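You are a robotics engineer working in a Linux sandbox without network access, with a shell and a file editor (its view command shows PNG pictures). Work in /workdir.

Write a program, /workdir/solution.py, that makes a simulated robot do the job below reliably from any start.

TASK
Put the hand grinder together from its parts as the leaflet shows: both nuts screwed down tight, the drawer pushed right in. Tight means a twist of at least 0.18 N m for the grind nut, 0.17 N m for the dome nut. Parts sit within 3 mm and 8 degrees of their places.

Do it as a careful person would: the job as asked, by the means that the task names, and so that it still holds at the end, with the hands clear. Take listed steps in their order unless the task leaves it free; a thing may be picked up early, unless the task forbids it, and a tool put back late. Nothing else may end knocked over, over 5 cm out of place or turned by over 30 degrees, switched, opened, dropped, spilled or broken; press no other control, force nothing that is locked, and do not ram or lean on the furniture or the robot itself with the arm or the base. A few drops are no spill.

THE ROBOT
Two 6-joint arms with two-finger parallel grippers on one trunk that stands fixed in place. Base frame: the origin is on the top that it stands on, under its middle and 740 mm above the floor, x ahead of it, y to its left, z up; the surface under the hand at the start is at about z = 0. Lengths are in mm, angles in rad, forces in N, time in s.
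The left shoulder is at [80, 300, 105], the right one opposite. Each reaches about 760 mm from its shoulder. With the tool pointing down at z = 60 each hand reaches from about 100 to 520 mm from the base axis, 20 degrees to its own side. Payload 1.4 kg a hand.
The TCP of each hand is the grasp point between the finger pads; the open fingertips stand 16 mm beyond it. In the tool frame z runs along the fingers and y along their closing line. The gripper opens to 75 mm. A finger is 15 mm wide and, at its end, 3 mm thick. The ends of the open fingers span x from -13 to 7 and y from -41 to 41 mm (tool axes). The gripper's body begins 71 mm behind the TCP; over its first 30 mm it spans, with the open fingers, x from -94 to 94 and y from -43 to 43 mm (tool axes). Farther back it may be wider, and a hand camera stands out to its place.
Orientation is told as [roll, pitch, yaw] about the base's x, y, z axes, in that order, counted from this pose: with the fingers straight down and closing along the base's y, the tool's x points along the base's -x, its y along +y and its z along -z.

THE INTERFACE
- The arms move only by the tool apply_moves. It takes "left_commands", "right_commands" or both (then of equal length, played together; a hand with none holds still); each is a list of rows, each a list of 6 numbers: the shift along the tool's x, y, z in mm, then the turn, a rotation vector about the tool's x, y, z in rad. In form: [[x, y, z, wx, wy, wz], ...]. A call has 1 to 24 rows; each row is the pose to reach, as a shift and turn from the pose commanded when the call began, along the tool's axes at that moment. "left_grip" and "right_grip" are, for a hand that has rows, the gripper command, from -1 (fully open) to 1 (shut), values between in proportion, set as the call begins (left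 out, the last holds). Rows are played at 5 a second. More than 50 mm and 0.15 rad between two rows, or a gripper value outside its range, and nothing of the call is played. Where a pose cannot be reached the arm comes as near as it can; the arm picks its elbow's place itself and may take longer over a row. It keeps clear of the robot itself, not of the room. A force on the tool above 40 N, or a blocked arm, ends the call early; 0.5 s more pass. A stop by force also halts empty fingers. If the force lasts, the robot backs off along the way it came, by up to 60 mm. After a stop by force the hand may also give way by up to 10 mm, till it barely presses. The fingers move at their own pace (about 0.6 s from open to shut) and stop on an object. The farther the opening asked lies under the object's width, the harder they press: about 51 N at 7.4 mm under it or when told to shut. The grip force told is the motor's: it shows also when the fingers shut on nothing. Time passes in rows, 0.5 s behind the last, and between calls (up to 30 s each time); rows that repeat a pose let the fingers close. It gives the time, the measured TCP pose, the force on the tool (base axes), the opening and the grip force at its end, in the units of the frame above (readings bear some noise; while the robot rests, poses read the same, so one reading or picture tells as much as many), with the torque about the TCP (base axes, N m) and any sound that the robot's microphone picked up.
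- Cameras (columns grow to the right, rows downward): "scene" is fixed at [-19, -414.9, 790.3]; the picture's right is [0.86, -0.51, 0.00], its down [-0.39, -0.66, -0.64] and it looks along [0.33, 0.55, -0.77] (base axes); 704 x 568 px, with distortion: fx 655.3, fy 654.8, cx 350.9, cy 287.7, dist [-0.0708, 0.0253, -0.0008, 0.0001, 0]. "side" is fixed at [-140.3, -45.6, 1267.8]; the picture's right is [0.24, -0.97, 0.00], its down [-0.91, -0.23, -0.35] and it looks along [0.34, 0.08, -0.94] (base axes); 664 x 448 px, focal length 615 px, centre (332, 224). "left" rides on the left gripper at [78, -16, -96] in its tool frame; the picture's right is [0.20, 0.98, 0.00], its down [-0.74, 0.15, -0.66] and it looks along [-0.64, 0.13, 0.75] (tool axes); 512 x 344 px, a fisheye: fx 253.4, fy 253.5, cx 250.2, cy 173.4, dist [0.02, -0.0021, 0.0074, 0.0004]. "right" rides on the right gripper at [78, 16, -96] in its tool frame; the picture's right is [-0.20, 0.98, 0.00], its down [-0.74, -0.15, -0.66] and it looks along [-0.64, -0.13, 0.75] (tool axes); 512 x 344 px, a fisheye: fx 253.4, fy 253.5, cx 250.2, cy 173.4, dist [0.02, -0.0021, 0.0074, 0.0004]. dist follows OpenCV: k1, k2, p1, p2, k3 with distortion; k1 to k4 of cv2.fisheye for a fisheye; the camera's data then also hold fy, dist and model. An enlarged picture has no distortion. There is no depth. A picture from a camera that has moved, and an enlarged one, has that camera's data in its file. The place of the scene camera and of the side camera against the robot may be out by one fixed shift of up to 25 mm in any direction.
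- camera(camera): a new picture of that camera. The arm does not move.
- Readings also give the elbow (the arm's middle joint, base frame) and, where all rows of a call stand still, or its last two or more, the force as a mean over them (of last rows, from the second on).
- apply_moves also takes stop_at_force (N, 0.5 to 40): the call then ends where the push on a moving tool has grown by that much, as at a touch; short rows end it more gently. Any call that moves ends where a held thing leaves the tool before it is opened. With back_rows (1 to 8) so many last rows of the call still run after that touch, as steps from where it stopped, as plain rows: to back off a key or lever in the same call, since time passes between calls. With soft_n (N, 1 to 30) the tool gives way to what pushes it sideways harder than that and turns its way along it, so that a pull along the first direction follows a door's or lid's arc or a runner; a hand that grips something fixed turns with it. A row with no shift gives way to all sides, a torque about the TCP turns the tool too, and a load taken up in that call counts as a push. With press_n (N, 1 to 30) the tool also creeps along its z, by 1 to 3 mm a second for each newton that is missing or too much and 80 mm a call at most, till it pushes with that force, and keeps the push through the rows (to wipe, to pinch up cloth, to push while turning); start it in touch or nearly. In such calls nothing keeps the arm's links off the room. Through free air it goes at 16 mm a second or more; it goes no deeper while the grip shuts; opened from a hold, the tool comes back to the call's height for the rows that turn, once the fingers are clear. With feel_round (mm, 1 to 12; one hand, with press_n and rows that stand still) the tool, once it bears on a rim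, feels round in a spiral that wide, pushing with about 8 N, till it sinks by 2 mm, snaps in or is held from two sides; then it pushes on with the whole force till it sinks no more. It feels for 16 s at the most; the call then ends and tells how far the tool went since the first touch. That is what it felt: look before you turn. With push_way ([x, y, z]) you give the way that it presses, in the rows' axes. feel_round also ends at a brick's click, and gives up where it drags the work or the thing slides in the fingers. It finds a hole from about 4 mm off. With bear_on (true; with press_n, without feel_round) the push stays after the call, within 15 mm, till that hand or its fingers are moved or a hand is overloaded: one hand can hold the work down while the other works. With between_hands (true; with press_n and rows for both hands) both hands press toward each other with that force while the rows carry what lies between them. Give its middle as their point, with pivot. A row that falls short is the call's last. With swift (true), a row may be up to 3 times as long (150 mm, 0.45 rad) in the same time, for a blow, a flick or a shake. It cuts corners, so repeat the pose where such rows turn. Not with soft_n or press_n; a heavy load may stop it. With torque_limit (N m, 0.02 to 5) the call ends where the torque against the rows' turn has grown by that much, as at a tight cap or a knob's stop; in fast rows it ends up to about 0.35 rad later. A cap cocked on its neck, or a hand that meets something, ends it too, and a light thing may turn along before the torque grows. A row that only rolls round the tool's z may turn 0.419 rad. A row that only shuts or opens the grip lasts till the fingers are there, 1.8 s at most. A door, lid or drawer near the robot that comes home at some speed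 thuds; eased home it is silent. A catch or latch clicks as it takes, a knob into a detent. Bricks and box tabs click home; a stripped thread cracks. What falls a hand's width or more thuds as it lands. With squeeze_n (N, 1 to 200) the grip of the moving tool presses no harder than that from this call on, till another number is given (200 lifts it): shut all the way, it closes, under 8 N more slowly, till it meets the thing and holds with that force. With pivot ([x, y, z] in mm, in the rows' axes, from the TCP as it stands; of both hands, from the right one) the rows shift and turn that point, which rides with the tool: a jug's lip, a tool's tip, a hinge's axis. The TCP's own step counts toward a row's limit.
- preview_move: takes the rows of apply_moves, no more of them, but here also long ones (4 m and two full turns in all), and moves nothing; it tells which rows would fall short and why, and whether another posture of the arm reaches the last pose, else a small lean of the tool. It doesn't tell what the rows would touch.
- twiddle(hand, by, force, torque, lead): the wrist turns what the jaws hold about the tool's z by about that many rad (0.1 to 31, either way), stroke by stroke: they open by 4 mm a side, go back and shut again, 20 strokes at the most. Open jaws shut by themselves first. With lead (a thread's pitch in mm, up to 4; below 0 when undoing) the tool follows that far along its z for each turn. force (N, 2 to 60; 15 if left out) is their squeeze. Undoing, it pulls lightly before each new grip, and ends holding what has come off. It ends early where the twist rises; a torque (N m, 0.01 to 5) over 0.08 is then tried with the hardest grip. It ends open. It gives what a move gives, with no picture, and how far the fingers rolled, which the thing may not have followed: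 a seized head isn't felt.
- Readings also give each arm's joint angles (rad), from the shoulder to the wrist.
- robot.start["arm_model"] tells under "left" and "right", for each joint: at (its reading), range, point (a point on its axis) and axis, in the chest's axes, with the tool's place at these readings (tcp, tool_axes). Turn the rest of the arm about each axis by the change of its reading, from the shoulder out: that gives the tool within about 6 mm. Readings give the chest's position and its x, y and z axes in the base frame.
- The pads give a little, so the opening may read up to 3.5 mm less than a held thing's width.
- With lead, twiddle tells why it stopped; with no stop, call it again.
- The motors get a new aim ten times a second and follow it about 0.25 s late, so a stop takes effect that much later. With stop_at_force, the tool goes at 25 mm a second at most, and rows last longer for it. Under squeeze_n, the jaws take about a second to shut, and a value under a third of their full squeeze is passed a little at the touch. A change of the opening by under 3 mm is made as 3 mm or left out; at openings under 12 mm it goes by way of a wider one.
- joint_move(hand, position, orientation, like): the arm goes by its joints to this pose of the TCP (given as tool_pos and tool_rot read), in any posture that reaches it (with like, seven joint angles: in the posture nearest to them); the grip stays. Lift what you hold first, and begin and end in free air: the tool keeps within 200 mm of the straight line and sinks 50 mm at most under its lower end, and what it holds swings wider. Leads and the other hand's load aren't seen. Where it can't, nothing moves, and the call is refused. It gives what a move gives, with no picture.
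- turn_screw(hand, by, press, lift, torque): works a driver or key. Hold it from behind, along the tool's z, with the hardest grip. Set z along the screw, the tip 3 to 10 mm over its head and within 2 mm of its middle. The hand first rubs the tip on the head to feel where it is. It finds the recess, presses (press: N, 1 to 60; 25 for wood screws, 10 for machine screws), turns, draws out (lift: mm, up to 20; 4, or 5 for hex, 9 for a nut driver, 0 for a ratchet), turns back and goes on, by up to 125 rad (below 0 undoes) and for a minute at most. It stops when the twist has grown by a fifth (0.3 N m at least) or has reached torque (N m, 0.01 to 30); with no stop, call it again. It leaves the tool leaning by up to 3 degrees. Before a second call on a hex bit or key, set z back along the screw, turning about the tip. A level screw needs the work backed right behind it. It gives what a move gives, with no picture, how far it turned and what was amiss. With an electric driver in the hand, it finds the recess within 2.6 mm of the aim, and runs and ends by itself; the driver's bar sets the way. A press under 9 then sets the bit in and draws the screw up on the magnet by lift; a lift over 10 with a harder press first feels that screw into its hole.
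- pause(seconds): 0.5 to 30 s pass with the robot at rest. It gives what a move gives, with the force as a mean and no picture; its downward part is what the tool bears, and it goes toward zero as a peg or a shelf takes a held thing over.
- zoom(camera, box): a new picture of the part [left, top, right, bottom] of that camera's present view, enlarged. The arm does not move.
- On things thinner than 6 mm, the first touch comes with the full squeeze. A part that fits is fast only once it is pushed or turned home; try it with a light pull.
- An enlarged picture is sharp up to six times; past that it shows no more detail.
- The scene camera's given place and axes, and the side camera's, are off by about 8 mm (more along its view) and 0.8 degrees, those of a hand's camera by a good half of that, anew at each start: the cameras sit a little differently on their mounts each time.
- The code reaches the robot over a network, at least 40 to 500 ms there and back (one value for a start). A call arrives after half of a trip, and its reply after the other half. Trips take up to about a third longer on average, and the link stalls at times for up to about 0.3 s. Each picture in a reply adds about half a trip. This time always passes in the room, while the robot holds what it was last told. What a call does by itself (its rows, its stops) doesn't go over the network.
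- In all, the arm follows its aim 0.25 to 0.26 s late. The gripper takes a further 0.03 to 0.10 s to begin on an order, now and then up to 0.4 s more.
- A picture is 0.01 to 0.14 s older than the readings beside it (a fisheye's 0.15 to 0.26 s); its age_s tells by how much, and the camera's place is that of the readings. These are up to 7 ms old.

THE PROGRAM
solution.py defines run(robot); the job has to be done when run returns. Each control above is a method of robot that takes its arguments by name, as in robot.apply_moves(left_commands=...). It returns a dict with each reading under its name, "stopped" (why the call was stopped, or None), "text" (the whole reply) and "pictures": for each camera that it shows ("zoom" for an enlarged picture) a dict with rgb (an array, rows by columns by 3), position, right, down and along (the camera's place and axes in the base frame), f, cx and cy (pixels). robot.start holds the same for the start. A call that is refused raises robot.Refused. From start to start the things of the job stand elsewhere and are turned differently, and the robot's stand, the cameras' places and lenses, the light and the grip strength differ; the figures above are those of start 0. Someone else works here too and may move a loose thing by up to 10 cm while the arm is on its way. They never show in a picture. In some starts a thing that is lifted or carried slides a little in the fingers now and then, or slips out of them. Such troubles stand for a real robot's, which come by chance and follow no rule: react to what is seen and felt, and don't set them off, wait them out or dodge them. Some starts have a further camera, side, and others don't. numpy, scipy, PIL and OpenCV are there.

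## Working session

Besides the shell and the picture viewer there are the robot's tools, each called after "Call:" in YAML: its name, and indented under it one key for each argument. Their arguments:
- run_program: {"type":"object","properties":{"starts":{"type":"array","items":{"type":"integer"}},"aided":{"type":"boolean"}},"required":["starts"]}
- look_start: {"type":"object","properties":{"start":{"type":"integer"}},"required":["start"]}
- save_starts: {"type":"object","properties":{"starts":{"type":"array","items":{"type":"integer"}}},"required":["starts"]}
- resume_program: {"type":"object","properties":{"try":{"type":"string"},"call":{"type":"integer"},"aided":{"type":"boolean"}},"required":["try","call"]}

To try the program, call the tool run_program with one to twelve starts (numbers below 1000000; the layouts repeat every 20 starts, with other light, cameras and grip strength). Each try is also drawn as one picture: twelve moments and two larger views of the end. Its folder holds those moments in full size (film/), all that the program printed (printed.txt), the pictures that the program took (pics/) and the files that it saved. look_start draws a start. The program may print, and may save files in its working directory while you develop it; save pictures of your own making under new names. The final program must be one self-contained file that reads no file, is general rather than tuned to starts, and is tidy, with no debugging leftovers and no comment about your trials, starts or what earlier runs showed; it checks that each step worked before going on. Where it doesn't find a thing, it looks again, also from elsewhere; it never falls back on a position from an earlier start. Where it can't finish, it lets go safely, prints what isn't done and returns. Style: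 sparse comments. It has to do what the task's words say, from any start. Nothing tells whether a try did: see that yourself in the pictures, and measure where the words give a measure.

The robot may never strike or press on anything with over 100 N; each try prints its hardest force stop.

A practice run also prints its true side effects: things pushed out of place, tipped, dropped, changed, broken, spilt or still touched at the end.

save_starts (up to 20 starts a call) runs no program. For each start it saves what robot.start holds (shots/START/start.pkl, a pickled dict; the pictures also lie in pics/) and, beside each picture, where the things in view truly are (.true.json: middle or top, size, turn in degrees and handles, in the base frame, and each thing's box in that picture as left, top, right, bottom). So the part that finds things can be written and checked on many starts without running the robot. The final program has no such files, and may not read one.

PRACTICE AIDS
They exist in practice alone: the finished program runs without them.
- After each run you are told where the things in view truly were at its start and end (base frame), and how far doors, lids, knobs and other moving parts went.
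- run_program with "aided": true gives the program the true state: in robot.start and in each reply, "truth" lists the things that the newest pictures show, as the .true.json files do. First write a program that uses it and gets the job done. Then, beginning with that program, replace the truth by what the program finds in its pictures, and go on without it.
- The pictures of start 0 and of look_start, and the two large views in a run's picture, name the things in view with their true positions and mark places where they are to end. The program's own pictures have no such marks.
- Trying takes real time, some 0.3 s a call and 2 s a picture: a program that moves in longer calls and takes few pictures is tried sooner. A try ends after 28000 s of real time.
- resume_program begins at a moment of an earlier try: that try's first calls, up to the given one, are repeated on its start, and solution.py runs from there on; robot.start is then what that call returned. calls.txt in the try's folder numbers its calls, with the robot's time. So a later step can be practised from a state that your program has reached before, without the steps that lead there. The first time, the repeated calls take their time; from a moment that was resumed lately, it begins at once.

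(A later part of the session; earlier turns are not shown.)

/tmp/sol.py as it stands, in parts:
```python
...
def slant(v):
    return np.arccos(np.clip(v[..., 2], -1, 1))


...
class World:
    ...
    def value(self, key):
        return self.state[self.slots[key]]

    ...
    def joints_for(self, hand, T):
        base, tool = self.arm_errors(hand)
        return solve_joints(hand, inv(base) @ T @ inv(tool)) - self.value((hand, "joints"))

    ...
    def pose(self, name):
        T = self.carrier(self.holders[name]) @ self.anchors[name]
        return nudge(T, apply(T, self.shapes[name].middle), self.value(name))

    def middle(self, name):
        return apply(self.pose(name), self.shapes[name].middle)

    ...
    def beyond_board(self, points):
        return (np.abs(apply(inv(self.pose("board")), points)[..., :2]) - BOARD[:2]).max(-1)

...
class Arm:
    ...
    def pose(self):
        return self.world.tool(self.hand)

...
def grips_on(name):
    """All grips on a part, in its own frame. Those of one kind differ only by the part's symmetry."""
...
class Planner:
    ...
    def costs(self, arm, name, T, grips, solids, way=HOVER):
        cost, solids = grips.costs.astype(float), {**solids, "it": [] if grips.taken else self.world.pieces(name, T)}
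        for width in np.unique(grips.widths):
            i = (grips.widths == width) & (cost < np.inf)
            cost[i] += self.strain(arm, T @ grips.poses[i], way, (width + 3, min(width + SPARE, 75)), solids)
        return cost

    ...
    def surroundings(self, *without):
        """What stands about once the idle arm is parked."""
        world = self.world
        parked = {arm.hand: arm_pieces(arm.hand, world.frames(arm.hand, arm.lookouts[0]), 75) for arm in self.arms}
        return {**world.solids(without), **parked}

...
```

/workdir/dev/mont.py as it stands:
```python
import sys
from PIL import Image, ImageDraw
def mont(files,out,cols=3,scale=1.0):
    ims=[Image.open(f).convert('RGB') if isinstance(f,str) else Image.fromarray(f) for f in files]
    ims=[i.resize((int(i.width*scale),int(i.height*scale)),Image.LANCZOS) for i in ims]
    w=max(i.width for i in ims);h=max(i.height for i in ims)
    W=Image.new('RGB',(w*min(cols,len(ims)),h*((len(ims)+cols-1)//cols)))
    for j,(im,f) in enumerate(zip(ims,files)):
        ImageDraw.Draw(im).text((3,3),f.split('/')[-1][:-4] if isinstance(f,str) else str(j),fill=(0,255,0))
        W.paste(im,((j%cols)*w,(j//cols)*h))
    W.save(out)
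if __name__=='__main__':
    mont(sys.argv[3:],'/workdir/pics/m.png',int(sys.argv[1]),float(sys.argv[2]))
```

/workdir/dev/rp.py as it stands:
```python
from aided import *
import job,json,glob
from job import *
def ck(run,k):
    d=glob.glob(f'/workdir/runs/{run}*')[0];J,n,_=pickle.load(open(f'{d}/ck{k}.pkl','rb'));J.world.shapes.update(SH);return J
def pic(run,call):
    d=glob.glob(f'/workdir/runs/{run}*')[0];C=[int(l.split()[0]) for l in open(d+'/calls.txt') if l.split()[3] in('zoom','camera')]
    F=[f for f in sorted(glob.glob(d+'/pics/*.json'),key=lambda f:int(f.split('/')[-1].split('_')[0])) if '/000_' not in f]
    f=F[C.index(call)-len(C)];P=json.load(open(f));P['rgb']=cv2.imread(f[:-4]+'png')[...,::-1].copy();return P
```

Call:
run_program:
  starts: [80,82,84,86,89,90,72,74,75,76,77,78]

```text
start 80: the program ran to its end; ended at 1073 s after 608 calls; force stops 0; side effects: none; picture: runs/042_start80/film.png
truly, at the start (base frame, mm): hand grinder body middle [395.0, 14.0, 93.0], turned 139.0 degrees; cone burr middle [224.0, 151.0, 21.0], turned 167.0 degrees; ring burr middle [305.0, 310.0, 17.0], turned 61.0 degrees; copper hopper middle [458.0, 165.0, 36.0], turned 120.0 degrees; lock ring middle [220.0, -65.0, 15.0], turned -154.0 degrees; hand grinder crank middle [228.0, 59.0, 28.0], turned 90.0 degrees; hand grinder drawer middle [371.0, -134.0, 31.0], turned -101.0 degrees; grind nut middle [191.0, -27.0, 15.0], turned 0.0 degrees; dome nut middle [198.0, -176.0, 20.0], turned 154.0 degrees; green staff t-shirt middle [462.0, 492.0, 40.0], its own corners (two of the hem, then the upper outer ends) [[515.0, 377.0, 2.0], [345.0, 520.0, 2.0], [349.0, 502.0, 19.0], [515.0, 488.0, 1.0]], the middle of its top edge [395.0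, 555.0, 11.0], 14% lying open; grinder parts board middle [333.0, 42.0, 5.0], turned -101.0 degrees; grinder leaflet middle [629.0, 44.0, 133.0], turned -95.0 degrees
truly, at the end (base frame, mm): hand grinder body middle [396.0, 18.0, 93.0], turned -135.0 degrees; cone burr middle [393.0, 20.0, 85.0], turned -177.0 degrees; ring burr middle [394.0, 20.0, 84.0], turned 4.0 degrees; copper hopper middle [395.0, 20.0, 108.0], turned 48.0 degrees; lock ring middle [220.0, -65.0, 15.0], turned -154.0 degrees; hand grinder crank middle [228.0, 59.0, 28.0], turned 90.0 degrees; hand grinder drawer middle [371.0, -134.0, 31.0], turned -101.0 degrees; grind nut middle [191.0, -27.0, 15.0], turned 0.0 degrees; dome nut middle [198.0, -176.0, 20.0], turned 154.0 degrees; grinder parts board middle [333.0, 42.0, 5.0], turned -101.0 degrees
Trying again: the hopper is not in the hand
Trying again: not found: hopper
Stopped, as it did not work in several tries. Not done: the hopper fit

start 82: the program ran to its end; ended at 1312 s after 560 calls; force stops 0; side effects: none; picture: runs/042_start82/film.png
truly, at the start (base frame, mm): hand grinder body middle [368.0, -41.0, 93.0], turned -91.0 degrees; cone burr middle [304.0, 135.0, 21.0], turned -152.0 degrees; ring burr middle [309.0, 223.0, 16.0], turned 144.0 degrees; copper hopper middle [415.0, 89.0, 36.0], turned -96.0 degrees; lock ring middle [176.0, 16.0, 5.0], turned 162.0 degrees; hand grinder crank middle [225.0, -17.0, 28.0], turned 75.0 degrees; hand grinder drawer middle [412.0, -229.0, 31.0], turned 142.0 degrees; grind nut middle [182.0, -130.0, 12.0], turned 71.0 degrees; dome nut middle [278.0, -275.0, 20.0], turned 28.0 degrees; green staff t-shirt middle [399.0, 412.0, 40.0],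 its own corners (two of the hem, then the upper outer ends) [[461.0, 303.0, 2.0], [280.0, 430.0, 2.0], [285.0, 413.0, 19.0], [452.0, 413.0, 1.0]], the middle of its top edge [327.0, 470.0, 11.0], 14% lying open; grinder parts board middle [330.0, -40.0, 5.0], turned -91.0 degrees; grinder leaflet middle [602.0, -63.0, 133.0], turned -92.0 degrees; label roll middle [817.0, 264.0, 189.0], turned 89.0 degrees
truly, at the end (base frame, mm): hand grinder body middle [369.0, -41.0, 93.0], turned -91.0 degrees; cone burr middle [366.0, -41.0, 85.0], turned 171.0 degrees; ring burr middle [365.0, -40.0, 84.0], turned 64.0 degrees; copper hopper middle [365.0, -41.0, 108.0], turned -91.0 degrees; lock ring middle [366.0, -41.0, 149.0], turned -79.0 degrees; hand grinder crank middle [368.0, -83.0, 172.0], turned -88.0 degrees; hand grinder drawer middle [343.0, -40.0, 45.0], turned -91.0 degrees; grind nut middle [365.0, -41.0, 139.0], turned -38.0 degrees; dome nut middle [365.0, -41.0, 176.0], turned 72.0 degrees; green staff t-shirt middle [399.0, 412.0, 40.0], its own corners (two of the hem, then the upper outer ends) [[461.0, 303.0, 2.0], [280.0, 430.0, 2.0], [285.0, 413.0, 19.0], [452.0, 413.0, 1.0]], the middle of its top edge [327.0, 469.0, 12.0], 14% lying open; grinder parts board middle [330.0, -40.0, 5.0], turned -91.0 degrees
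Done: the drawer pushed in

start 84: the program ran to its end; ended at 984 s after 481 calls; force stops 0; side effects: none; picture: runs/042_start84/film.png
truly, at the start (base frame, mm): hand grinder body middle [338.0, 36.0, 93.0], turned -97.0 degrees; cone burr middle [303.0, 251.0, 21.0], turned -53.0 degrees; ring burr middle [218.0, 180.0, 20.0], turned -91.0 degrees; copper hopper middle [433.0, 230.0, 36.0], turned 170.0 degrees; lock ring middle [235.0, 71.0, 15.0], turned -174.0 degrees; hand grinder crank middle [125.0, 16.0, 13.0], turned 86.0 degrees; hand grinder drawer middle [351.0, -132.0, 31.0], turned -97.0 degrees; grind nut middle [234.0, -38.0, 15.0], turned 154.0 degrees; dome nut middle [234.0, -194.0, 20.0], turned 43.0 degrees; green staff t-shirt middle [408.0, 474.0, 40.0], its own corners (two of the hem, then the upper outer ends) [[461.0, 360.0, 2.0], [291.0, 502.0, 2.0], [295.0, 485.0, 19.0], [461.0, 471.0, 1.0]], the middle of its top edge [342.0, 537.0, 11.0], 14% lying open; grinder parts board middle [300.0, 40.0, 5.0], turned -97.0 degrees; grinder leaflet middle [570.0, 0.0, 133.0], turned -96.0 degrees; label roll middle [812.0, 291.0, 189.0], turned 84.0 degrees
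truly, at the end (base frame, mm): hand grinder body middle [338.0, 35.0, 93.0], turned -97.0 degrees; cone burr middle [334.0, 36.0, 85.0], turned -77.0 degrees; ring burr middle [334.0, 36.0, 84.0], turned -137.0 degrees; copper hopper middle [334.0, 36.0, 108.0], turned 84.0 degrees; lock ring middle [334.0, 36.0, 149.0], turned -164.0 degrees; hand grinder crank middle [333.0, -6.0, 172.0], turned -92.0 degrees; hand grinder drawer middle [264.0, 211.0, 31.0], turned -30.0 degrees; grind nut middle [334.0, 36.0, 139.0], turned 138.0 degrees; dome nut middle [334.0, 36.0, 176.0], turned 66.0 degrees; grinder parts board middle [300.0, 40.0, 5.0], turned -97.0 degrees; green staff t-shirt middle [408.0, 474.0, 40.0], its own corners (two of the hem, then the upper outer ends) [[461.0, 360.0, 2.0], [291.0, 502.0, 2.0], [295.0, 485.0, 19.0], [461.0, 471.0, 1.0]], the middle of its top edge [342.0, 537.0, 11.0], 14% lying open
Trying again: no clear way for the left arm
Stopped, as it did not work in several tries. Not done: the drawer fit
inspect drawer 0.6 0.71 True 0.14

start 86: the program ran to its end; ended at 1354 s after 542 calls; force stops 0; side effects: none; picture: runs/042_start86/film.png
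truly, at the start (base frame, mm): hand grinder body middle [391.0, 33.0, 93.0], turned 87.0 degrees; cone burr middle [268.0, 24.0, 21.0], turned -110.0 degrees; ring burr middle [205.0, 146.0, 20.0], turned 13.0 degrees; copper hopper middle [276.0, -91.0, 36.0], turned 97.0 degrees; lock ring middle [163.0, 11.0, 5.0], turned -88.0 degrees; hand grinder crank middle [270.0, 203.0, 28.0], turned 100.0 degrees; hand grinder drawer middle [425.0, -136.0, 31.0], turned 35.0 degrees; grind nut middle [192.0, -37.0, 15.0], turned 141.0 degrees; dome nut middle [239.0, -174.0, 20.0], turned -166.0 degrees; green staff t-shirt middle [324.0, 455.0, 40.0], its own corners (two of the hem, then the upper outer ends) [[401.0, 355.0, 2.0], [204.0, 456.0, 2.0], [212.0, 440.0, 19.0], [377.0, 463.0, 1.0]], the middle of its top edge [246.0, 501.0, 11.0], 14% lying open; grinder parts board middle [318.0, -3.0, 5.0], turned -83.0 degrees; grinder leaflet middle [591.0, -15.0, 133.0], turned -82.0 degrees; label printer cover middle [758.0, 471.0, 246.0], turned to -0.0 degrees (shut 0.0, open 100.0); coffee filter bag middle [786.0, 134.0, 168.0], turned 108.0 degrees
truly, at the end (base frame, mm): hand grinder body middle [395.0, 32.0, 93.0], turned -17.0 degrees; cone burr middle [393.0, 28.0, 85.0], turned -123.0 degrees; ring burr middle [393.0, 28.0, 84.0], turned 6.0 degrees; copper hopper middle [393.0, 28.0, 108.0], turned 164.0 degrees; lock ring middle [393.0, 29.0, 149.0], turned 31.0 degrees; hand grinder crank middle [435.0, 19.0, 172.0], turned -13.0 degrees; hand grinder drawer middle [387.0, 7.0, 45.0], turned -17.0 degrees; grind nut middle [394.0, 28.0, 139.0], turned 105.0 degrees; dome nut middle [394.0, 28.0, 176.0], turned -154.0 degrees; green staff t-shirt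 middle [324.0, 455.0, 40.0], its own corners (two of the hem, then the upper outer ends) [[401.0, 355.0, 2.0], [204.0, 456.0, 2.0], [212.0, 440.0, 19.0], [377.0, 463.0, 1.0]], the middle of its top edge [246.0, 501.0, 11.0], 14% lying open; grinder parts board middle [318.0, -3.0, 5.0], turned -83.0 degrees
truly, parts that move: label printer cover turns from 0 (shut) to 100 (open) degrees: -0 at the start, -0 to -0 on the way, -0 at the end
Done: the drawer pushed in

start 89: the program ran to its end; ended at 954 s after 337 calls; force stops 0; side effects: none; picture: runs/042_start89/film.png
truly, at the start (base frame, mm): hand grinder body middle [344.0, 45.0, 93.0], turned -38.0 degrees; cone burr middle [467.0, 332.0, 16.0], turned -66.0 degrees; ring burr middle [368.0, 223.0, 20.0], turned -107.0 degrees; copper hopper middle [530.0, 175.0, 36.0], turned -65.0 degrees; lock ring middle [77.0, 54.0, 10.0], turned -94.0 degrees; hand grinder crank middle [265.0, 175.0, 28.0], turned 22.0 degrees; hand grinder drawer middle [254.0, -74.0, 31.0], turned -53.0 degrees; grind nut middle [199.0, 109.0, 15.0], turned -123.0 degrees; dome nut middle [115.0, -38.0, 20.0], turned -160.0 degrees; grinder leaflet middle [506.0, -98.0, 133.0], turned -135.0 degrees; grinder parts board middle [333.0, 93.0, 5.0], turned -136.0 degrees; green staff t-shirt middle [700.0, 367.0, 40.0], its own corners (two of the hem, then the upper outer ends) [[667.0, 245.0, 2.0], [627.0, 463.0, 2.0], [619.0, 447.0, 19.0], [738.0, 330.0, 1.0]], the middle of its top edge [688.0, 457.0, 11.0], 14% lying open; coffee filter bag middle [726.0, -195.0, 168.0], turned 56.0 degrees
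truly, at the end (base frame, mm): hand grinder body middle [344.0, 45.0, 93.0], turned -38.0 degrees; cone burr middle [342.0, 42.0, 85.0], turned -145.0 degrees; ring burr middle [342.0, 42.0, 84.0], turned -142.0 degrees; copper hopper middle [342.0, 42.0, 108.0], turned -37.0 degrees; lock ring middle [35.0, 54.0, 5.0], turned 0.0 degrees; hand grinder crank middle [265.0, 175.0, 28.0], turned 22.0 degrees; hand grinder drawer middle [254.0, -74.0, 31.0], turned -53.0 degrees; grind nut middle [342.0, 42.0, 139.0], turned -149.0 degrees; dome nut middle [115.0, -38.0, 20.0], turned -160.0 degrees; grinder leaflet middle [506.0, -98.0, 133.0], turned -135.0 degrees; grinder parts board middle [333.0, 93.0, 5.0], turned -136.0 degrees; coffee dripper middle [711.0, -355.0, 356.0], turned 44.0 degrees
Trying again: the cone burr is not where it was
Trying again: the lock ring was not gripped
Trying again: the right arm fell short
Trying again: the left arm fell short
Stopped, as it did not work in several tries. Not done: the lock ring

start 90: the program ran to its end; ended at 1313 s after 585 calls; force stops 0; side effects: none; picture: runs/042_start90/film.png
truly, at the start (base frame, mm): hand grinder body middle [387.0, 105.0, 93.0], turned 135.0 degrees; cone burr middle [367.0, 426.0, 11.0], turned 27.0 degrees; ring burr middle [288.0, 293.0, 15.0], turned -76.0 degrees; copper hopper middle [536.0, 198.0, 36.0], turned -16.0 degrees; lock ring middle [320.0, 216.0, 15.0], turned -107.0 degrees; hand grinder crank middle [212.0, 117.0, 28.0], turned 129.0 degrees; hand grinder drawer middle [298.0, -31.0, 31.0], turned 61.0 degrees; grind nut middle [273.0, 189.0, 15.0], turned -179.0 degrees; dome nut middle [182.0, 8.0, 20.0], turned 127.0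 degrees; grinder parts board middle [376.0, 154.0, 5.0], turned -130.0 degrees; grinder leaflet middle [493.0, -128.0, 133.0], turned -132.0 degrees; green staff t-shirt middle [724.0, 449.0, 40.0], its own corners (two of the hem, then the upper outer ends) [[702.0, 325.0, 2.0], [644.0, 539.0, 2.0], [637.0, 522.0, 19.0], [765.0, 416.0, 1.0]], the middle of its top edge [705.0, 538.0, 11.0], 14% lying open
truly, at the end (base frame, mm): hand grinder body middle [395.0, 99.0, 93.0], turned -137.0 degrees; cone burr middle [393.0, 101.0, 85.0], turned -78.0 degrees; ring burr middle [393.0, 101.0, 84.0], turned 178.0 degrees; copper hopper middle [393.0, 102.0, 108.0], turned 38.0 degrees; lock ring middle [393.0, 102.0, 149.0], turned -121.0 degrees; hand grinder crank middle [364.0, 70.0, 172.0], turned -133.0 degrees; hand grinder drawer middle [377.0, 118.0, 45.0], turned -137.0 degrees; grind nut middle [393.0, 102.0, 139.0], turned 165.0 degrees; dome nut middle [393.0, 102.0, 176.0], turned 165.0 degrees; grinder leaflet middle [493.0, -128.0, 133.0], turned -132.0 degrees; grinder parts board middle [376.0, 154.0, 5.0], turned -130.0 degrees
Trying again: the cone burr is not where it was
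Done: the drawer pushed in

start 72: the program ran to its end; ended at 1053 s after 495 calls; force stops 0; side effects: none; picture: runs/042_start72/film.png
truly, at the start (base frame, mm): hand grinder body middle [382.0, 20.0, 93.0], turned 170.0 degrees; cone burr middle [219.0, 159.0, 21.0], turned -94.0 degrees; ring burr middle [299.0, 255.0, 20.0], turned 123.0 degrees; copper hopper middle [388.0, 168.0, 36.0], turned -94.0 degrees; lock ring middle [259.0, 4.0, 15.0], turned 51.0 degrees; hand grinder crank middle [192.0, -158.0, 28.0], turned -6.0 degrees; hand grinder drawer middle [378.0, -151.0, 31.0], turned -139.0 degrees; grind nut middle [242.0, -83.0, 15.0], turned -24.0 degrees; dome nut middle [246.0, -206.0, 20.0], turned -94.0 degrees; green staff t-shirt middle [411.0, 442.0, 40.0], its own corners (two of the hem, then the upper outer ends) [[475.0, 334.0, 2.0], [292.0, 459.0, 2.0], [298.0, 442.0, 19.0], [464.0, 444.0, 1.0]], the middle of its top edge [339.0, 499.0, 11.0], 14% lying open; grinder leaflet middle [603.0, 92.0, 133.0], turned -91.0 degrees; grinder parts board middle [326.0, 12.0, 5.0], turned -94.0 degrees; label roll middle [831.0, 298.0, 189.0], turned 89.0 degrees
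truly, at the end (base frame, mm): hand grinder body middle [382.0, 20.0, 93.0], turned 169.0 degrees; cone burr middle [383.0, 24.0, 85.0], turned -105.0 degrees; ring burr middle [383.0, 24.0, 84.0], turned 81.0 degrees; copper hopper middle [383.0, 24.0, 108.0], turned 170.0 degrees; lock ring middle [384.0, 24.0, 149.0], turned 67.0 degrees; hand grinder crank middle [341.0, 29.0, 172.0], turned 172.0 degrees; hand grinder drawer middle [388.0, 46.0, 45.0], turned 169.0 degrees; grind nut middle [383.0, 24.0, 139.0], turned -11.0 degrees; dome nut middle [383.0, 24.0, 176.0], turned -87.0 degrees; green staff t-shirt middle [411.0, 442.0, 40.0], its own corners (two of the hem, then the upper outer ends) [[475.0, 334.0, 2.0], [292.0, 459.0, 2.0], [298.0, 442.0, 19.0], [464.0, 444.0, 1.0]], the middle of its top edge [339.0, 499.0, 11.0], 14% lying open; grinder parts board middle [326.0, 12.0, 5.0], turned -94.0 degrees
Done: the drawer pushed in

start 74: the program ran to its end; ended at 1026 s after 514 calls; force stops 0; side effects: none; picture: runs/042_start74/film.png
truly, at the start (base frame, mm): hand grinder body middle [419.0, 69.0, 93.0], turned -83.0 degrees; cone burr middle [324.0, 96.0, 21.0], turned 161.0 degrees; ring burr middle [152.0, 163.0, 15.0], turned -110.0 degrees; copper hopper middle [345.0, 196.0, 36.0], turned -79.0 degrees; lock ring middle [240.0, 70.0, 15.0], turned -63.0 degrees; hand grinder crank middle [308.0, -172.0, 28.0], turned -84.0 degrees; hand grinder drawer middle [401.0, -138.0, 31.0], turned -102.0 degrees; grind nut middle [208.0, -59.0, 15.0], turned -28.0 degrees; dome nut middle [219.0, -225.0, 20.0], turned 53.0 degrees; green staff t-shirt middle [341.0, 445.0, 40.0], its own corners (two of the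 hem, then the upper outer ends) [[416.0, 344.0, 2.0], [221.0, 448.0, 2.0], [228.0, 432.0, 19.0], [393.0, 452.0, 1.0]], the middle of its top edge [263.0, 492.0, 11.0], 14% lying open; grinder parts board middle [327.0, -12.0, 5.0], turned -84.0 degrees; grinder leaflet middle [600.0, -5.0, 133.0], turned -84.0 degrees; label printer cover middle [775.0, 454.0, 246.0], turned to -0.0 degrees (shut 0.0, open 100.0)
truly, at the end (base frame, mm): hand grinder body middle [419.0, 69.0, 93.0], turned -83.0 degrees; cone burr middle [416.0, 69.0, 85.0], turned 136.0 degrees; ring burr middle [415.0, 68.0, 84.0], turned 149.0 degrees; copper hopper middle [415.0, 69.0, 108.0], turned -82.0 degrees; lock ring middle [416.0, 69.0, 149.0], turned -49.0 degrees; hand grinder crank middle [424.0, 28.0, 172.0], turned -80.0 degrees; hand grinder drawer middle [393.0, 66.0, 45.0], turned -83.0 degrees; grind nut middle [416.0, 69.0, 139.0], turned -5.0 degrees; dome nut middle [416.0, 69.0, 176.0], turned 93.0 degrees; green staff t-shirt middle [341.0, 445.0, 40.0], its own corners (two of the hem, then the upper outer ends) [[416.0, 344.0, 2.0], [221.0, 448.0, 2.0], [228.0, 432.0, 19.0], [393.0, 452.0, 1.0]], the middle of its top edge [263.0, 492.0, 11.0], 14% lying open; grinder parts board middle [327.0, -12.0, 5.0], turned -84.0 degrees
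truly, parts that move: label printer cover turns from 0 (shut) to 100 (open) degrees: -0 at the start, -0 to -0 on the way, -0 at the end
Done: the drawer pushed in

start 75: the program ran to its end; ended at 1041 s after 473 calls; force stops 0; side effects: none; picture: runs/042_start75/film.png
truly, at the start (base frame, mm): hand grinder body middle [358.0, 114.0, 93.0], turned -1.0 degrees; cone burr middle [180.0, -87.0, 21.0], turned -108.0 degrees; ring burr middle [244.0, 112.0, 20.0], turned 114.0 degrees; copper hopper middle [220.0, 305.0, 36.0], turned 83.0 degrees; lock ring middle [179.0, 61.0, 15.0], turned -15.0 degrees; hand grinder crank middle [270.0, -77.0, 28.0], turned -94.0 degrees; hand grinder drawer middle [363.0, -117.0, 31.0], turned 75.0 degrees; grind nut middle [164.0, -14.0, 13.0], turned -108.0 degrees; dome nut middle [201.0, -134.0, 20.0], turned -94.0 degrees; grinder leaflet middle [614.0, 173.0, 133.0], turned -96.0 degrees; green staff t-shirt middle [447.0, 532.0, 40.0], its own corners (two of the hem, then the upper outer ends) [[499.0, 417.0, 2.0], [330.0, 561.0, 2.0], [334.0, 544.0, 19.0], [500.0, 528.0, 1.0]], the middle of its top edge [381.0, 595.0, 11.0], 14% lying open; grinder parts board middle [315.0, 77.0, 5.0], turned -94.0 degrees
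truly, at the end (base frame, mm): hand grinder body middle [358.0, 114.0, 93.0], turned -1.0 degrees; cone burr middle [359.0, 111.0, 85.0], turned -81.0 degrees; ring burr middle [358.0, 111.0, 84.0], turned 122.0 degrees; copper hopper middle [358.0, 111.0, 108.0], turned 0.0 degrees; lock ring middle [358.0, 111.0, 149.0], turned 20.0 degrees; hand grinder crank middle [400.0, 113.0, 172.0], turned 3.0 degrees; hand grinder drawer middle [359.0, 88.0, 45.0], turned -1.0 degrees; grind nut middle [358.0, 111.0, 139.0], turned 136.0 degrees; dome nut middle [358.0, 111.0, 176.0], turned -57.0 degrees; grinder parts board middle [315.0, 77.0, 5.0], turned -94.0 degrees; grinder leaflet middle [614.0, 173.0, 133.0], turned -96.0 degrees
Done: the drawer pushed in

start 76: the program ran to its end; ended at 1182 s after 564 calls; force stops 0; side effects: none; picture: runs/042_start76/film.png
truly, at the start (base frame, mm): hand grinder body middle [370.0, 90.0, 93.0], turned -88.0 degrees; cone burr middle [328.0, 187.0, 21.0], turned 23.0 degrees; ring burr middle [398.0, 222.0, 20.0], turned -168.0 degrees; copper hopper middle [249.0, 110.0, 36.0], turned -94.0 degrees; lock ring middle [216.0, 34.0, 15.0], turned 133.0 degrees; hand grinder crank middle [234.0, 255.0, 28.0], turned 5.0 degrees; hand grinder drawer middle [394.0, -60.0, 31.0], turned 2.0 degrees; grind nut middle [280.0, -4.0, 15.0], turned 158.0 degrees; dome nut middle [183.0, -124.0, 14.0], turned 91.0 degrees; grinder parts board middle [332.0, 89.0, 5.0], turned -88.0 degrees; green staff t-shirt middle [414.0, 535.0, 40.0], its own corners (two of the hem, then the upper outer ends) [[477.0, 426.0, 2.0], [296.0, 554.0, 2.0], [301.0, 537.0, 19.0], [467.0, 536.0, 1.0]], the middle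 of its top edge [343.0, 592.0, 11.0], 14% lying open; grinder leaflet middle [613.0, 76.0, 133.0], turned -92.0 degrees
truly, at the end (base frame, mm): hand grinder body middle [371.0, 90.0, 93.0], turned -89.0 degrees; cone burr middle [368.0, 90.0, 85.0], turned 27.0 degrees; ring burr middle [368.0, 90.0, 84.0], turned -156.0 degrees; copper hopper middle [367.0, 90.0, 108.0], turned -88.0 degrees; lock ring middle [367.0, 90.0, 149.0], turned 175.0 degrees; hand grinder crank middle [371.0, 48.0, 172.0], turned -85.0 degrees; hand grinder drawer middle [345.0, 88.0, 45.0], turned -88.0 degrees; grind nut middle [367.0, 90.0, 139.0], turned 136.0 degrees; dome nut middle [367.0, 90.0, 176.0], turned 153.0 degrees; grinder parts board middle [332.0, 89.0, 5.0], turned -88.0 degrees
Trying again: the cone burr is not where it was
Trying again: the right arm was stopped on its way
Trying again: there is no place for the drawer
Done: the drawer pushed in

start 77: the program ran to its end; ended at 970 s after 474 calls; force stops 0; side effects: none; picture: runs/042_start77/film.png
truly, at the start (base frame, mm): hand grinder body middle [363.0, -5.0, 93.0], turned -82.0 degrees; cone burr middle [263.0, -25.0, 21.0], turned 173.0 degrees; ring burr middle [238.0, 147.0, 20.0], turned 85.0 degrees; copper hopper middle [399.0, 211.0, 36.0], turned -169.0 degrees; lock ring middle [276.0, -189.0, 15.0], turned 159.0 degrees; hand grinder crank middle [312.0, -171.0, 28.0], turned -82.0 degrees; hand grinder drawer middle [418.0, -164.0, 31.0], turned -82.0 degrees; grind nut middle [194.0, -72.0, 15.0], turned 55.0 degrees; dome nut middle [256.0, -240.0, 20.0], turned -82.0 degrees; green staff t-shirt middle [338.0, 461.0, 40.0], its own corners (two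 of the hem, then the upper outer ends) [[415.0, 361.0, 2.0], [218.0, 462.0, 2.0], [225.0, 446.0, 19.0], [390.0, 469.0, 1.0]], the middle of its top edge [259.0, 507.0, 11.0], 14% lying open; grinder parts board middle [325.0, -11.0, 5.0], turned -82.0 degrees; grinder leaflet middle [600.0, -8.0, 133.0], turned -82.0 degrees; label roll middle [772.0, 370.0, 189.0], turned 96.0 degrees; coffee filter bag middle [798.0, 139.0, 168.0], turned 108.0 degrees; label printer cover middle [772.0, 476.0, 246.0], turned to -0.0 degrees (shut 0.0, open 100.0)
truly, at the end (base frame, mm): hand grinder body middle [364.0, -5.0, 93.0], turned -82.0 degrees; cone burr middle [361.0, -6.0, 85.0], turned 163.0 degrees; ring burr middle [360.0, -6.0, 84.0], turned 68.0 degrees; copper hopper middle [360.0, -5.0, 108.0], turned 99.0 degrees; lock ring middle [361.0, -5.0, 149.0], turned 138.0 degrees; hand grinder crank middle [369.0, -47.0, 172.0], turned -79.0 degrees; hand grinder drawer middle [338.0, -8.0, 45.0], turned -82.0 degrees; grind nut middle [360.0, -6.0, 139.0], turned 70.0 degrees; dome nut middle [360.0, -6.0, 176.0], turned -34.0 degrees; green staff t-shirt middle [338.0, 461.0, 40.0], its own corners (two of the hem, then the upper outer ends) [[415.0, 361.0, 2.0], [218.0, 462.0, 2.0], [225.0, 446.0, 19.0], [390.0, 469.0, 1.0]], the middle of its top edge [259.0, 507.0, 11.0], 14% lying open; grinder parts board middle [325.0, -11.0, 5.0], turned -82.0 degrees
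truly, parts that move: label printer cover turns from 0 (shut) to 100 (open) degrees: -0 at the start, -0 to -0 on the way, -0 at the end
Done: the drawer pushed in

start 78: the program ran to its end; ended at 1009 s after 473 calls; force stops 0; side effects: none; picture: runs/042_start78/film.png
truly, at the start (base frame, mm): hand grinder body middle [344.0, 57.0, 93.0], turned 9.0 degrees; cone burr middle [196.0, 134.0, 21.0], turned 26.0 degrees; ring burr middle [283.0, 221.0, 20.0], turned -153.0 degrees; copper hopper middle [204.0, -99.0, 36.0], turned -24.0 degrees; lock ring middle [228.0, 63.0, 15.0], turned 137.0 degrees; hand grinder crank middle [293.0, -133.0, 28.0], turned -90.0 degrees; hand grinder drawer middle [399.0, -117.0, 31.0], turned 126.0 degrees; grind nut middle [206.0, 9.0, 15.0], turned -160.0 degrees; dome nut middle [201.0, -197.0, 20.0], turned -21.0 degrees; green staff t-shirt middle [372.0, 486.0, 40.0], its own corners (two of the hem, then the upper outer ends) [[442.0, 381.0, 2.0], [252.0, 495.0, 2.0], [258.0, 478.0, 19.0], [424.0, 490.0, 1.0]], the middle of its top edge [296.0, 537.0, 11.0], 14% lying open; grinder parts board middle [328.0, 24.0, 5.0], turned -90.0 degrees; grinder leaflet middle [598.0, -13.0, 133.0], turned -89.0 degrees; coffee filter bag middle [810.0, 134.0, 168.0], turned 104.0 degrees
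truly, at the end (base frame, mm): hand grinder body middle [344.0, 57.0, 93.0], turned 9.0 degrees; cone burr middle [344.0, 53.0, 85.0], turned 9.0 degrees; ring burr middle [344.0, 54.0, 84.0], turned 175.0 degrees; copper hopper middle [344.0, 54.0, 108.0], turned 10.0 degrees; lock ring middle [345.0, 54.0, 149.0], turned 124.0 degrees; hand grinder crank middle [386.0, 61.0, 172.0], turned 9.0 degrees; hand grinder drawer middle [349.0, 31.0, 45.0], turned 10.0 degrees; grind nut middle [345.0, 54.0, 139.0], turned 173.0 degrees; dome nut middle [345.0, 54.0, 176.0], turned -90.0 degrees; grinder parts board middle [328.0, 24.0, 5.0], turned -90.0 degrees; green staff t-shirt middle [372.0, 486.0, 40.0], its own corners (two of the hem, then the upper outer ends) [[442.0, 381.0, 2.0], [252.0, 495.0, 2.0], [258.0, 478.0, 19.0], [424.0, 490.0, 1.0]], the middle of its top edge [296.0, 537.0, 11.0], 14% lying open
Trying again: no clear way for the left arm
Done: the drawer pushed in
```

```bash
cd /workdir; cp -r src /tmp/src_042; for s in 82 84 86 90 72 74 75 76 77 78; do echo == $s; dev/lg 042_start$s | grep -E "^seat (hopper|crank)" | sed 's/\[.l.*>//;s/\[.r.*>//'; done; echo; dev/lg 042_start80 3 | head -30
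```

```text
== 82
seat hopper  [-0.42 0.9 0.31 1.01] 0.88
seat crank  [0.75 0.58 5.93 1.58] 0.54
== 84
seat hopper  [-0.53 0.81 0.36 1.15] 1.03
seat crank ['sc', 'si'] <c70 c69> [-1.83 1.11 4.65 0.85] 1.48
== 86
seat hopper  [-0.62 0.35 0.29 1.23] 0.91
seat crank  [1.59 1.1 6.67 1.96] 0.49
== 90
seat hopper  [1.11 1.36 0.54 0.44] 0.88
seat crank  [0.42 0.73 6.78 1.89] 0.37
== 72
seat hopper  [-0.22 0.7 0.29 0.65] 0.67
seat crank  [1.06 0.46 6.49 1.61] 0.36
== 74
seat hopper  [-0.23 0.49 0.29 1.01] 0.59
seat crank  [1.39 0.39 6.83 1.78] 0.43
== 75
seat hopper  [-0.51 0.73 0.38 0.49] 0.52
seat crank  [1.13 0.95 6.28 2.13] 0.45
== 76
seat hopper  [-0.53 0.92 0.29 0.97] 0.64
seat crank  [0.57 0.61 6.4 1.11] 0.39
== 77
seat hopper  [0.44 0.67 0.3 1.34] 1.11
seat crank  [-1.66 0.68 6.48 2.65] 0.83
== 78
seat hopper  [0.06 0.8 0.39 0.81] 0.67
seat crank  [1.2 0.58 6.28 0.98] 0.34

#### step 3 fit ('hopper',) call 126 cpu 94
grip hopper left 0.63 0.14 0.63 phi 40.0 tilt 40.0 20
inspect hopper 0.48 0.8 True 0.3
low look <h79 h74> [0.41 0.8 -0.11 0. -0. -0.]
at grip [0.38 0.53 0.52 -0. -0. 0.]
width 18.3
in hand left <h68> [16.06 -0.11 24.65] 2.3
body right <b78>
body right <b79>
rejected right hopper [0.04 0.39 -9.37 -0.01 -0.01 0.04] 43.5
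sight right <f75 b72 h75!43> [-1.72 -5.72 102.11] 1.73
sight left <b57 h72!122> [-1.47 -4.93 92.71] 1.17
sight scene <f76 b69 h75> [-1.41 -5.01 92.76] 0.65
sight right <f73 b72 h72> [-0.16 -1.48 65.58] 1.06
sight left <b66 h73> [-0.29 -1.84 65.78] 0.64
stopped: stopped in row 4 (left hand): the held thing left the tool; the commanded pose is now the measured one
Trying again: the hopper is not in the hand
Trying again: not found: hopper
Trying again: not found: hopper
Trying again: not found: hopper
Trying again: not found: hopper
Trying again: not found: hopper
Trying again: not found: hopper
Trying again: not found: hopper
Trying again: not found: hopper
Trying again: not found: hopper
Stopped, as it did not work in several tries. Not done: the hopper fitted; the grind nut fitted; the grind nut tightened; the lock ring fitted; room made for the crank; t
```

```bash
cd /workdir && dev/lg 042_start84 11 | head -24; echo; dev/lg 042_start89 6 | head -40; echo; dev/lg 042_start76 | grep -B8 -A3 -E "stopped on its way|no place"; dev/lg 042_start78 | grep -B4 -A3 "no clear"
```

```text
#### step 11 fit ('drawer',) call 411 cpu 128
grip drawer left 2.15 1.16 2.15 phi 40.0 tilt 39.99 58.2
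inspect drawer 0.78 0.75 True 0.27
low look <d75 d69> [0.04 0.14 0.35 -0.01 -0. 0.]
at grip [-0.46 0.21 -0.43 -0. 0. -0.]
width 57.5
in hand left <d68> [5.91 0.07 11.36] 0.54
body left <b00 b62>
Trying again: no clear way for the left arm
in hand left <d66> [6.47 -0.19 11.63] 0.54
body left <b00 b67>
Trying again: no clear way for the left arm
in hand left <d66> [6.27 -0.07 11.51] 0.4
body left <b00 b71>
Trying again: no clear way for the left arm
in hand left <d65> [6.29 -0.05 11.53] 0.4
body left <b00 b70>
Trying again: no clear way for the left arm
in hand left <d64> [6.35 -0.06 11.52] 0.37
body left <b00 b72>
Trying again: no clear way for the left arm
in hand left <d65> [6.36 -0.06 11.51] 0.32
body left <b00 b73>
Trying again: no clear way for the left arm

#### step 6 fit ('lock ring',) call 262 cpu 130
grip lock ring right 4.74 2.51 4.74 phi 60.0 tilt 12.28 20.0
inspect lock ring 0.72 0.78 True 6.97
low look <l78 l85> [1.63 -1.17 -1.61 0.04 0.14 -0.01]
at grip [-0.94 -0.58 1.39 -0. 0.01 -0.]
width 0.0
Trying again: the lock ring was not gripped
grip lock ring left 5.0 2.71 5.0 phi 60.0 tilt 26.79 20.0
inspect lock ring 0.85 0.78 False 1.18
found lock ring left 0.85 [65.31 43.18 4.24] 11.47
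grip lock ring right 9.98 3.75 inf phi 20.0 tilt 9.74 20.0
inspect lock ring 0.8 0.68 True 4.15
stopped: , approached as far as the arm can: row 2 (row 2: the arm would meet the robot's body; short by 6.0 mm and 0.017 rad)
right joints allow a turn about the tool's z of: [0.175, 0.0]
chest position: [-0.
Trying again: the right arm fell short
grip lock ring right 8.03 5.29 8.03 phi 30.0 tilt 21.5 20.0
inspect lock ring 0.63 0.63 True 1.38
stopped: , approached as far as the arm can: row 2 (row 2: the arm would meet the robot's body; short by 6.0 mm and 0.0 rad)
right joints allow a turn about the tool's z of: [0.175, 0.0]
chest position: [-0.0,
Trying again: the right arm fell short
grip lock ring right 8.19 5.46 8.19 phi 30.0 tilt 29.53 20.0
inspect lock ring 0.81 0.62 False 1.38
found lock ring right 0.81 [62.73 42.95 5.01] 0.01
grip lock ring right 8.22 5.81 8.22 phi 40.0 tilt 40.01 20.0
inspect lock ring 0.83 0.84 True 0.16
stopped: , approached as far as the arm can: row 2 (row 2: the arm would meet the robot's body; short by 12.0 mm and 0.0 rad)
right joints allow a turn about the tool's z of: [0.349, -2.443]
chest position: [-
Trying again: the right arm fell short
grip lock ring right 13.67 7.41 inf phi 20.0 tilt 20.01 20.0
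inspect lock ring 0.84 0.88 True 0.68
low look <l78 l78 l68 l62 l61 l84 l84 l87 l88> [1.44 0.54 -0.02 -0. 0. -0.01]
at grip [-0.14 0.32 2.54 0. 0.01 0.]
width 0.0
Trying again: the lock ring was not gripped
grip lock ring right 14.49 8.69 inf phi 10.0 tilt 10.14 20.0
inspect lock ring -0.3 0.9 False 43.77
grip lock ring left 3.87 2.29 3.87 phi 40.0 tilt 40.02 20.0

grip grind nut right 1.34 0.77 1.34 phi 40.0 tilt 40.01 30.0
inspect grind nut 0.97 0.78 True 5.29
low look <g78 g66> [-2.3 -0.19 -0.26 0. -0. -0.]
at grip [0.14 0.71 0.63 0. -0. 0.]
width 29.2
in hand right <g75> [3.84 0.04 13.74] 1.03
body left <b65>
stopped: stopped in row 6 (right hand): the held thing left the tool; the commanded pose is now the measured one
Trying again: the right arm was stopped on its way
found grind nut left 0.89 [291.78 45.72 15.02] 0.02
grip grind nut left 1.45 0.87 1.45 phi 40.0 tilt 40.01 30.0
inspect grind nut 0.97 0.81 True 1.38
--
grip drawer right 1.32 0.24 1.32 phi 40.0 tilt 39.66 58.2
inspect drawer 0.44 0.69 True 0.95
low look <d69 d65> [-0.87 0.55 0.11 0.01 -0. 0.01]
at grip [0.18 0.31 -0.92 0. -0. 0.]
width 57.6
stopped: stopped in row 4 (right hand): the held thing left the tool; the commanded pose is now the measured one
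in hand right <d30> [8.61 -0. 12.58] 0.75
in hand left <d30 d26 d49!28> [-0.48 3.59 20.24] 54.17
Trying again: there is no place for the drawer
found drawer right 0.71 [399.08 -59.17 30.13] 0.12
grip drawer right 1.32 0.25 1.32 phi 40.0 tilt 39.89 58.2
inspect drawer 0.5 0.69 True 1.46
seat crank ['le', 'ri', 'sc', 'si'] <c65 c79 c68 c00> [1.2 0.58 6.28 0.98] 0.34
Done: the crank fitted
#### step 9 fit ('dome nut',) call 283 cpu 108
grip dome nut left 1.07 0.58 1.07 phi 30.0 tilt 30.1 24.0
Trying again: no clear way for the left arm
grip dome nut right 1.18 0.71 1.18 phi 30.0 tilt 29.9 24.0
inspect dome nut 0.68 0.65 True 6.17
low look <d64 d60> [-0.41 -0.5 -0.09 0.01 0.01 0.11]
```

```bash
cd /workdir/dev && sed -n 262,282p ../runs/042_start89/calls.txt | tr '\n' ';'; cat > sh.py <<'E'
from rp import *
run=sys.argv[1];mont([pic(run,int(c))['rgb'] for c in sys.argv[4:]],'/workdir/pics/m.png',int(sys.argv[2]),float(sys.argv[3]))
E
python3 sh.py 042_start89 4 .8 $(sed -n 262,290p ../runs/042_start89/calls.txt | awk '$4=="zoom"{print $1}' | head -4); cp ../pics/m.png ../pics/m1.png;  python3 sh.py 042_start80 4 .6 $(sed -n 126,160p ../runs/042_start80/calls.txt | awk '$4=="zoom"{print $1}' | sed -n 3,10p)
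```

```text
262 569.7 s zoom;263 604.7 s apply_moves;264 609.0 s apply_moves;265 609.0 s zoom;266 611.3 s apply_moves;267 611.4 s zoom;268 613.0 s apply_moves;269 614.1 s apply_moves;270 615.1 s apply_moves;271 616.2 s apply_moves;272 617.2 s apply_moves;273 618.2 s apply_moves;274 621.4 s apply_moves;275 622.2 s apply_moves;276 624.0 s apply_moves;277 625.2 s apply_moves;278 659.0 s apply_moves;279 663.0 s apply_moves;280 663.1 s zoom;281 697.2 s apply_moves;282 701.0 s apply_moves;
```

View /workdir/pics/m1.png

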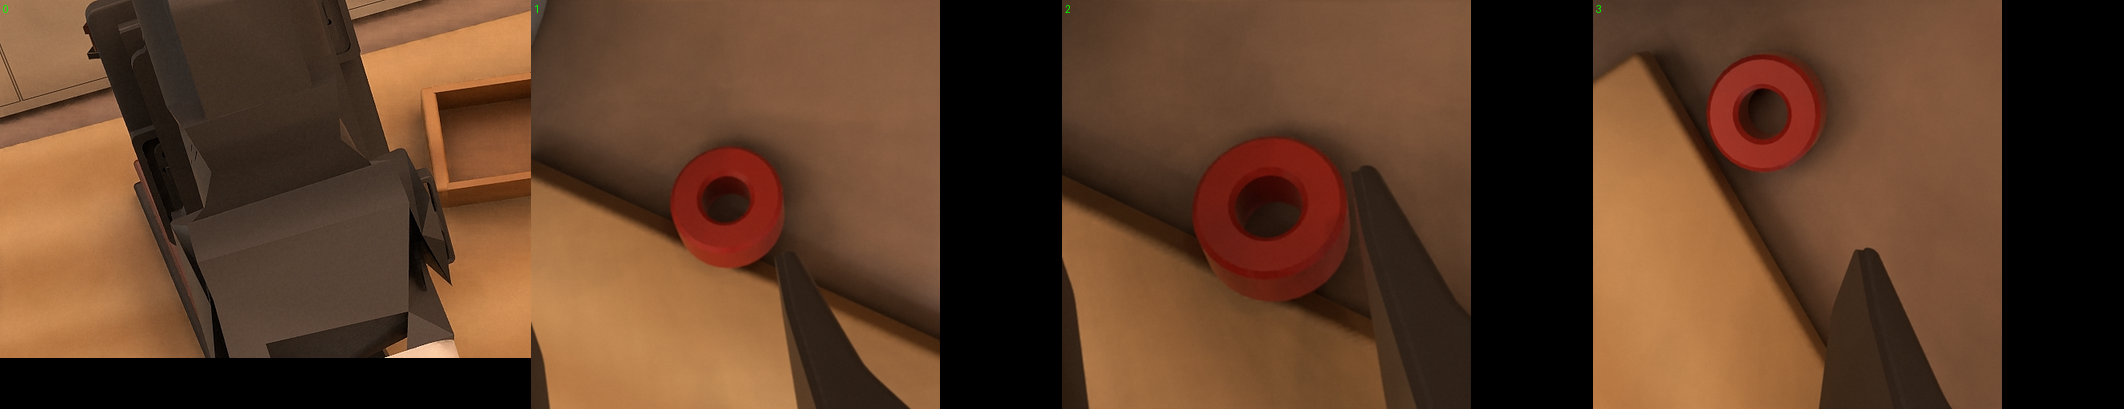

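View /workdir/pics/m.png

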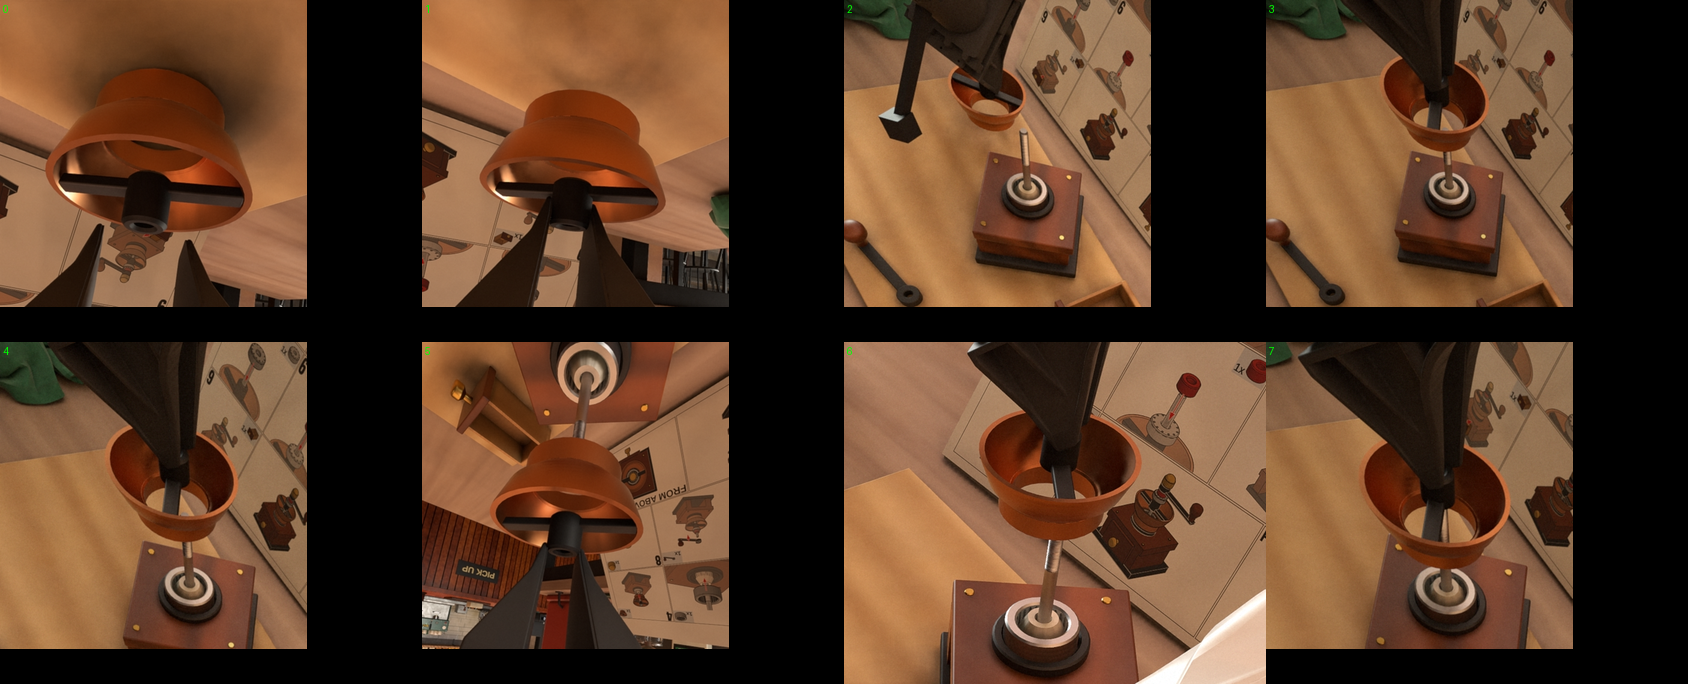

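```bash
cd /workdir/dev && cat > t11.py <<'E'
from rp import *
np.set_printoptions(precision=2,suppress=True,linewidth=150)
J=ck('042_start89',6);w=J.world;P=J.planner;n='lock ring';T=w.pose(n);print(w.middle(n),T[:3,2],slant(T[:3,2])/DEG,w.beyond_board(w.middle(n)),[w.value((h,'base')) for h in SIDES])
g=grips_on(n);sol=P.surroundings(n)
lab=[(p[2],d,t) for p,d,t in itertools.product(FITS[n].contacts,(3,6),np.arange(-180,180,10))]+['face']
for nm,s in (('all',sol),('no trunk',{k:v for k,v in sol.items() if k!='trunk'}),('no board',{k:v for k,v in sol.items() if k!='board'})):
  for a in J.arms:
    c=P.costs(a,n,T,g,s);print(nm,a.hand,np.isfinite(c).sum())
    for i in np.argsort(c)[:3]:
        if c[i]<99: G=T@g.poses[i];print('   ',round(c[i],2),lab[i//24],'z',G[:3,2],'x',G[:3,0],w.joints_for(a.hand,G))
E
python3 t11.py; python3 mont.py 2 1.2 ../runs/042_start89/film/00*.png ../runs/042_start89/film/11*.png
```

```text
[81.04 53.98  9.63] [-0.74  0.25  0.63] 51.262650547797406 10.326967025589397 [array([10.42,  0.06, -3.33,  0.  , -0.01,  0.  ]), array([ 8.6 ,  3.22,  1.13, -0.01, -0.01, -0.  ])]
all left 3
    2.71 (10, 3, np.int64(-70)) z [-0.38 -0.3  -0.88] x [-0.92  0.16  0.35] [-1.05 -0.03  2.42  0.64  0.49 -0.99]
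    2.86 (10, 3, np.int64(-60)) z [-0.22 -0.32 -0.92] x [-0.98  0.11  0.19] [-1.14 -0.18  2.49  0.58  0.33 -1.13]
    3.31 (10, 3, np.int64(80)) z [-0.54 -0.26 -0.8 ] x [ 0.84 -0.21 -0.49] [-1.24 -0.21  2.46  0.77  0.64  1.99]
all right 3
    2.51 (10, 3, np.int64(-60)) z [-0.19 -0.1  -0.98] x [-0.96  0.23  0.16] [ 1.35  0.48  1.66  1.1  -0.17  1.6 ]
    2.84 (10, 3, np.int64(-70)) z [-0.35 -0.06 -0.93] x [-0.91  0.25  0.33] [ 1.27  0.5   1.68  1.08 -0.33  1.52]
    3.01 (10, 3, np.int64(90)) z [-0.64  0.03 -0.77] x [ 0.74 -0.25 -0.63] [ 1.32  0.48  1.67  1.11 -0.7  -1.58]
no trunk left 87
    1.0 (7, 3, np.int64(30)) z [ 0.32 -0.21 -0.93] x [ 0.92 -0.15  0.35] [-1.98 -0.09  2.43  0.69 -0.37  1.34]
    1.18 (7, 3, np.int64(40)) z [ 0.28  0.13 -0.95] x [ 0.82 -0.55  0.16] [-1.87  0.1   2.19  1.03 -0.22  1.79]
    1.22 (7, 3, np.int64(40)) z [ 0.15 -0.18 -0.97] x [ 0.97 -0.19  0.19] [-1.85 -0.16  2.43  0.7  -0.19  1.48]
no trunk right 50
    0.95 (7, 3, np.int64(40)) z [ 0.28  0.13 -0.95] x [ 0.82 -0.55  0.16] [ 1.78  0.37  1.83  0.8   0.28 -0.76]
    1.06 (7, 3, np.int64(50)) z [ 0.13  0.23 -0.97] x [ 0.85 -0.52 -0.01] [ 1.72  0.25  1.96  0.65  0.14 -0.85]
    1.38 (7, 3, np.int64(30)) z [ 0.41  0.03 -0.91] x [ 0.76 -0.57  0.32] [ 1.83  0.51  1.68  0.96  0.4  -0.66]
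no board left 10
    1.9 (7, 3, np.int64(-80)) z [-0.5  -0.02 -0.86] x [-0.84  0.26  0.48] [-1.08  0.29  2.11  0.96  0.46 -0.79]
    1.93 (7, 3, np.int64(-90)) z [-0.64  0.03 -0.77] x [-0.74  0.25  0.63] [-1.04  0.44  2.01  1.08  0.56 -0.67]
    2.33 (10, 6, np.int64(-90)) z [-0.64  0.03 -0.77] x [-0.74  0.25  0.63] [-1.05  0.43  2.03  1.06  0.57 -0.68]
no board right 30
    1.4 (7, 3, np.int64(-70)) z [-0.35 -0.06 -0.93] x [-0.91  0.25  0.33] [ 1.27  0.51  1.69  1.08 -0.33  1.51]
    1.4 (7, 6, np.int64(-60)) z [-0.19 -0.1  -0.98] x [-0.96  0.23  0.16] [ 1.34  0.48  1.67  1.08 -0.17  1.6 ]
    1.41 (7, 6, np.int64(-80)) z [-0.43  0.23 -0.87] x [-0.82  0.3   0.48] [ 1.19  0.32  2.04  0.67 -0.52  1.6 ]
```

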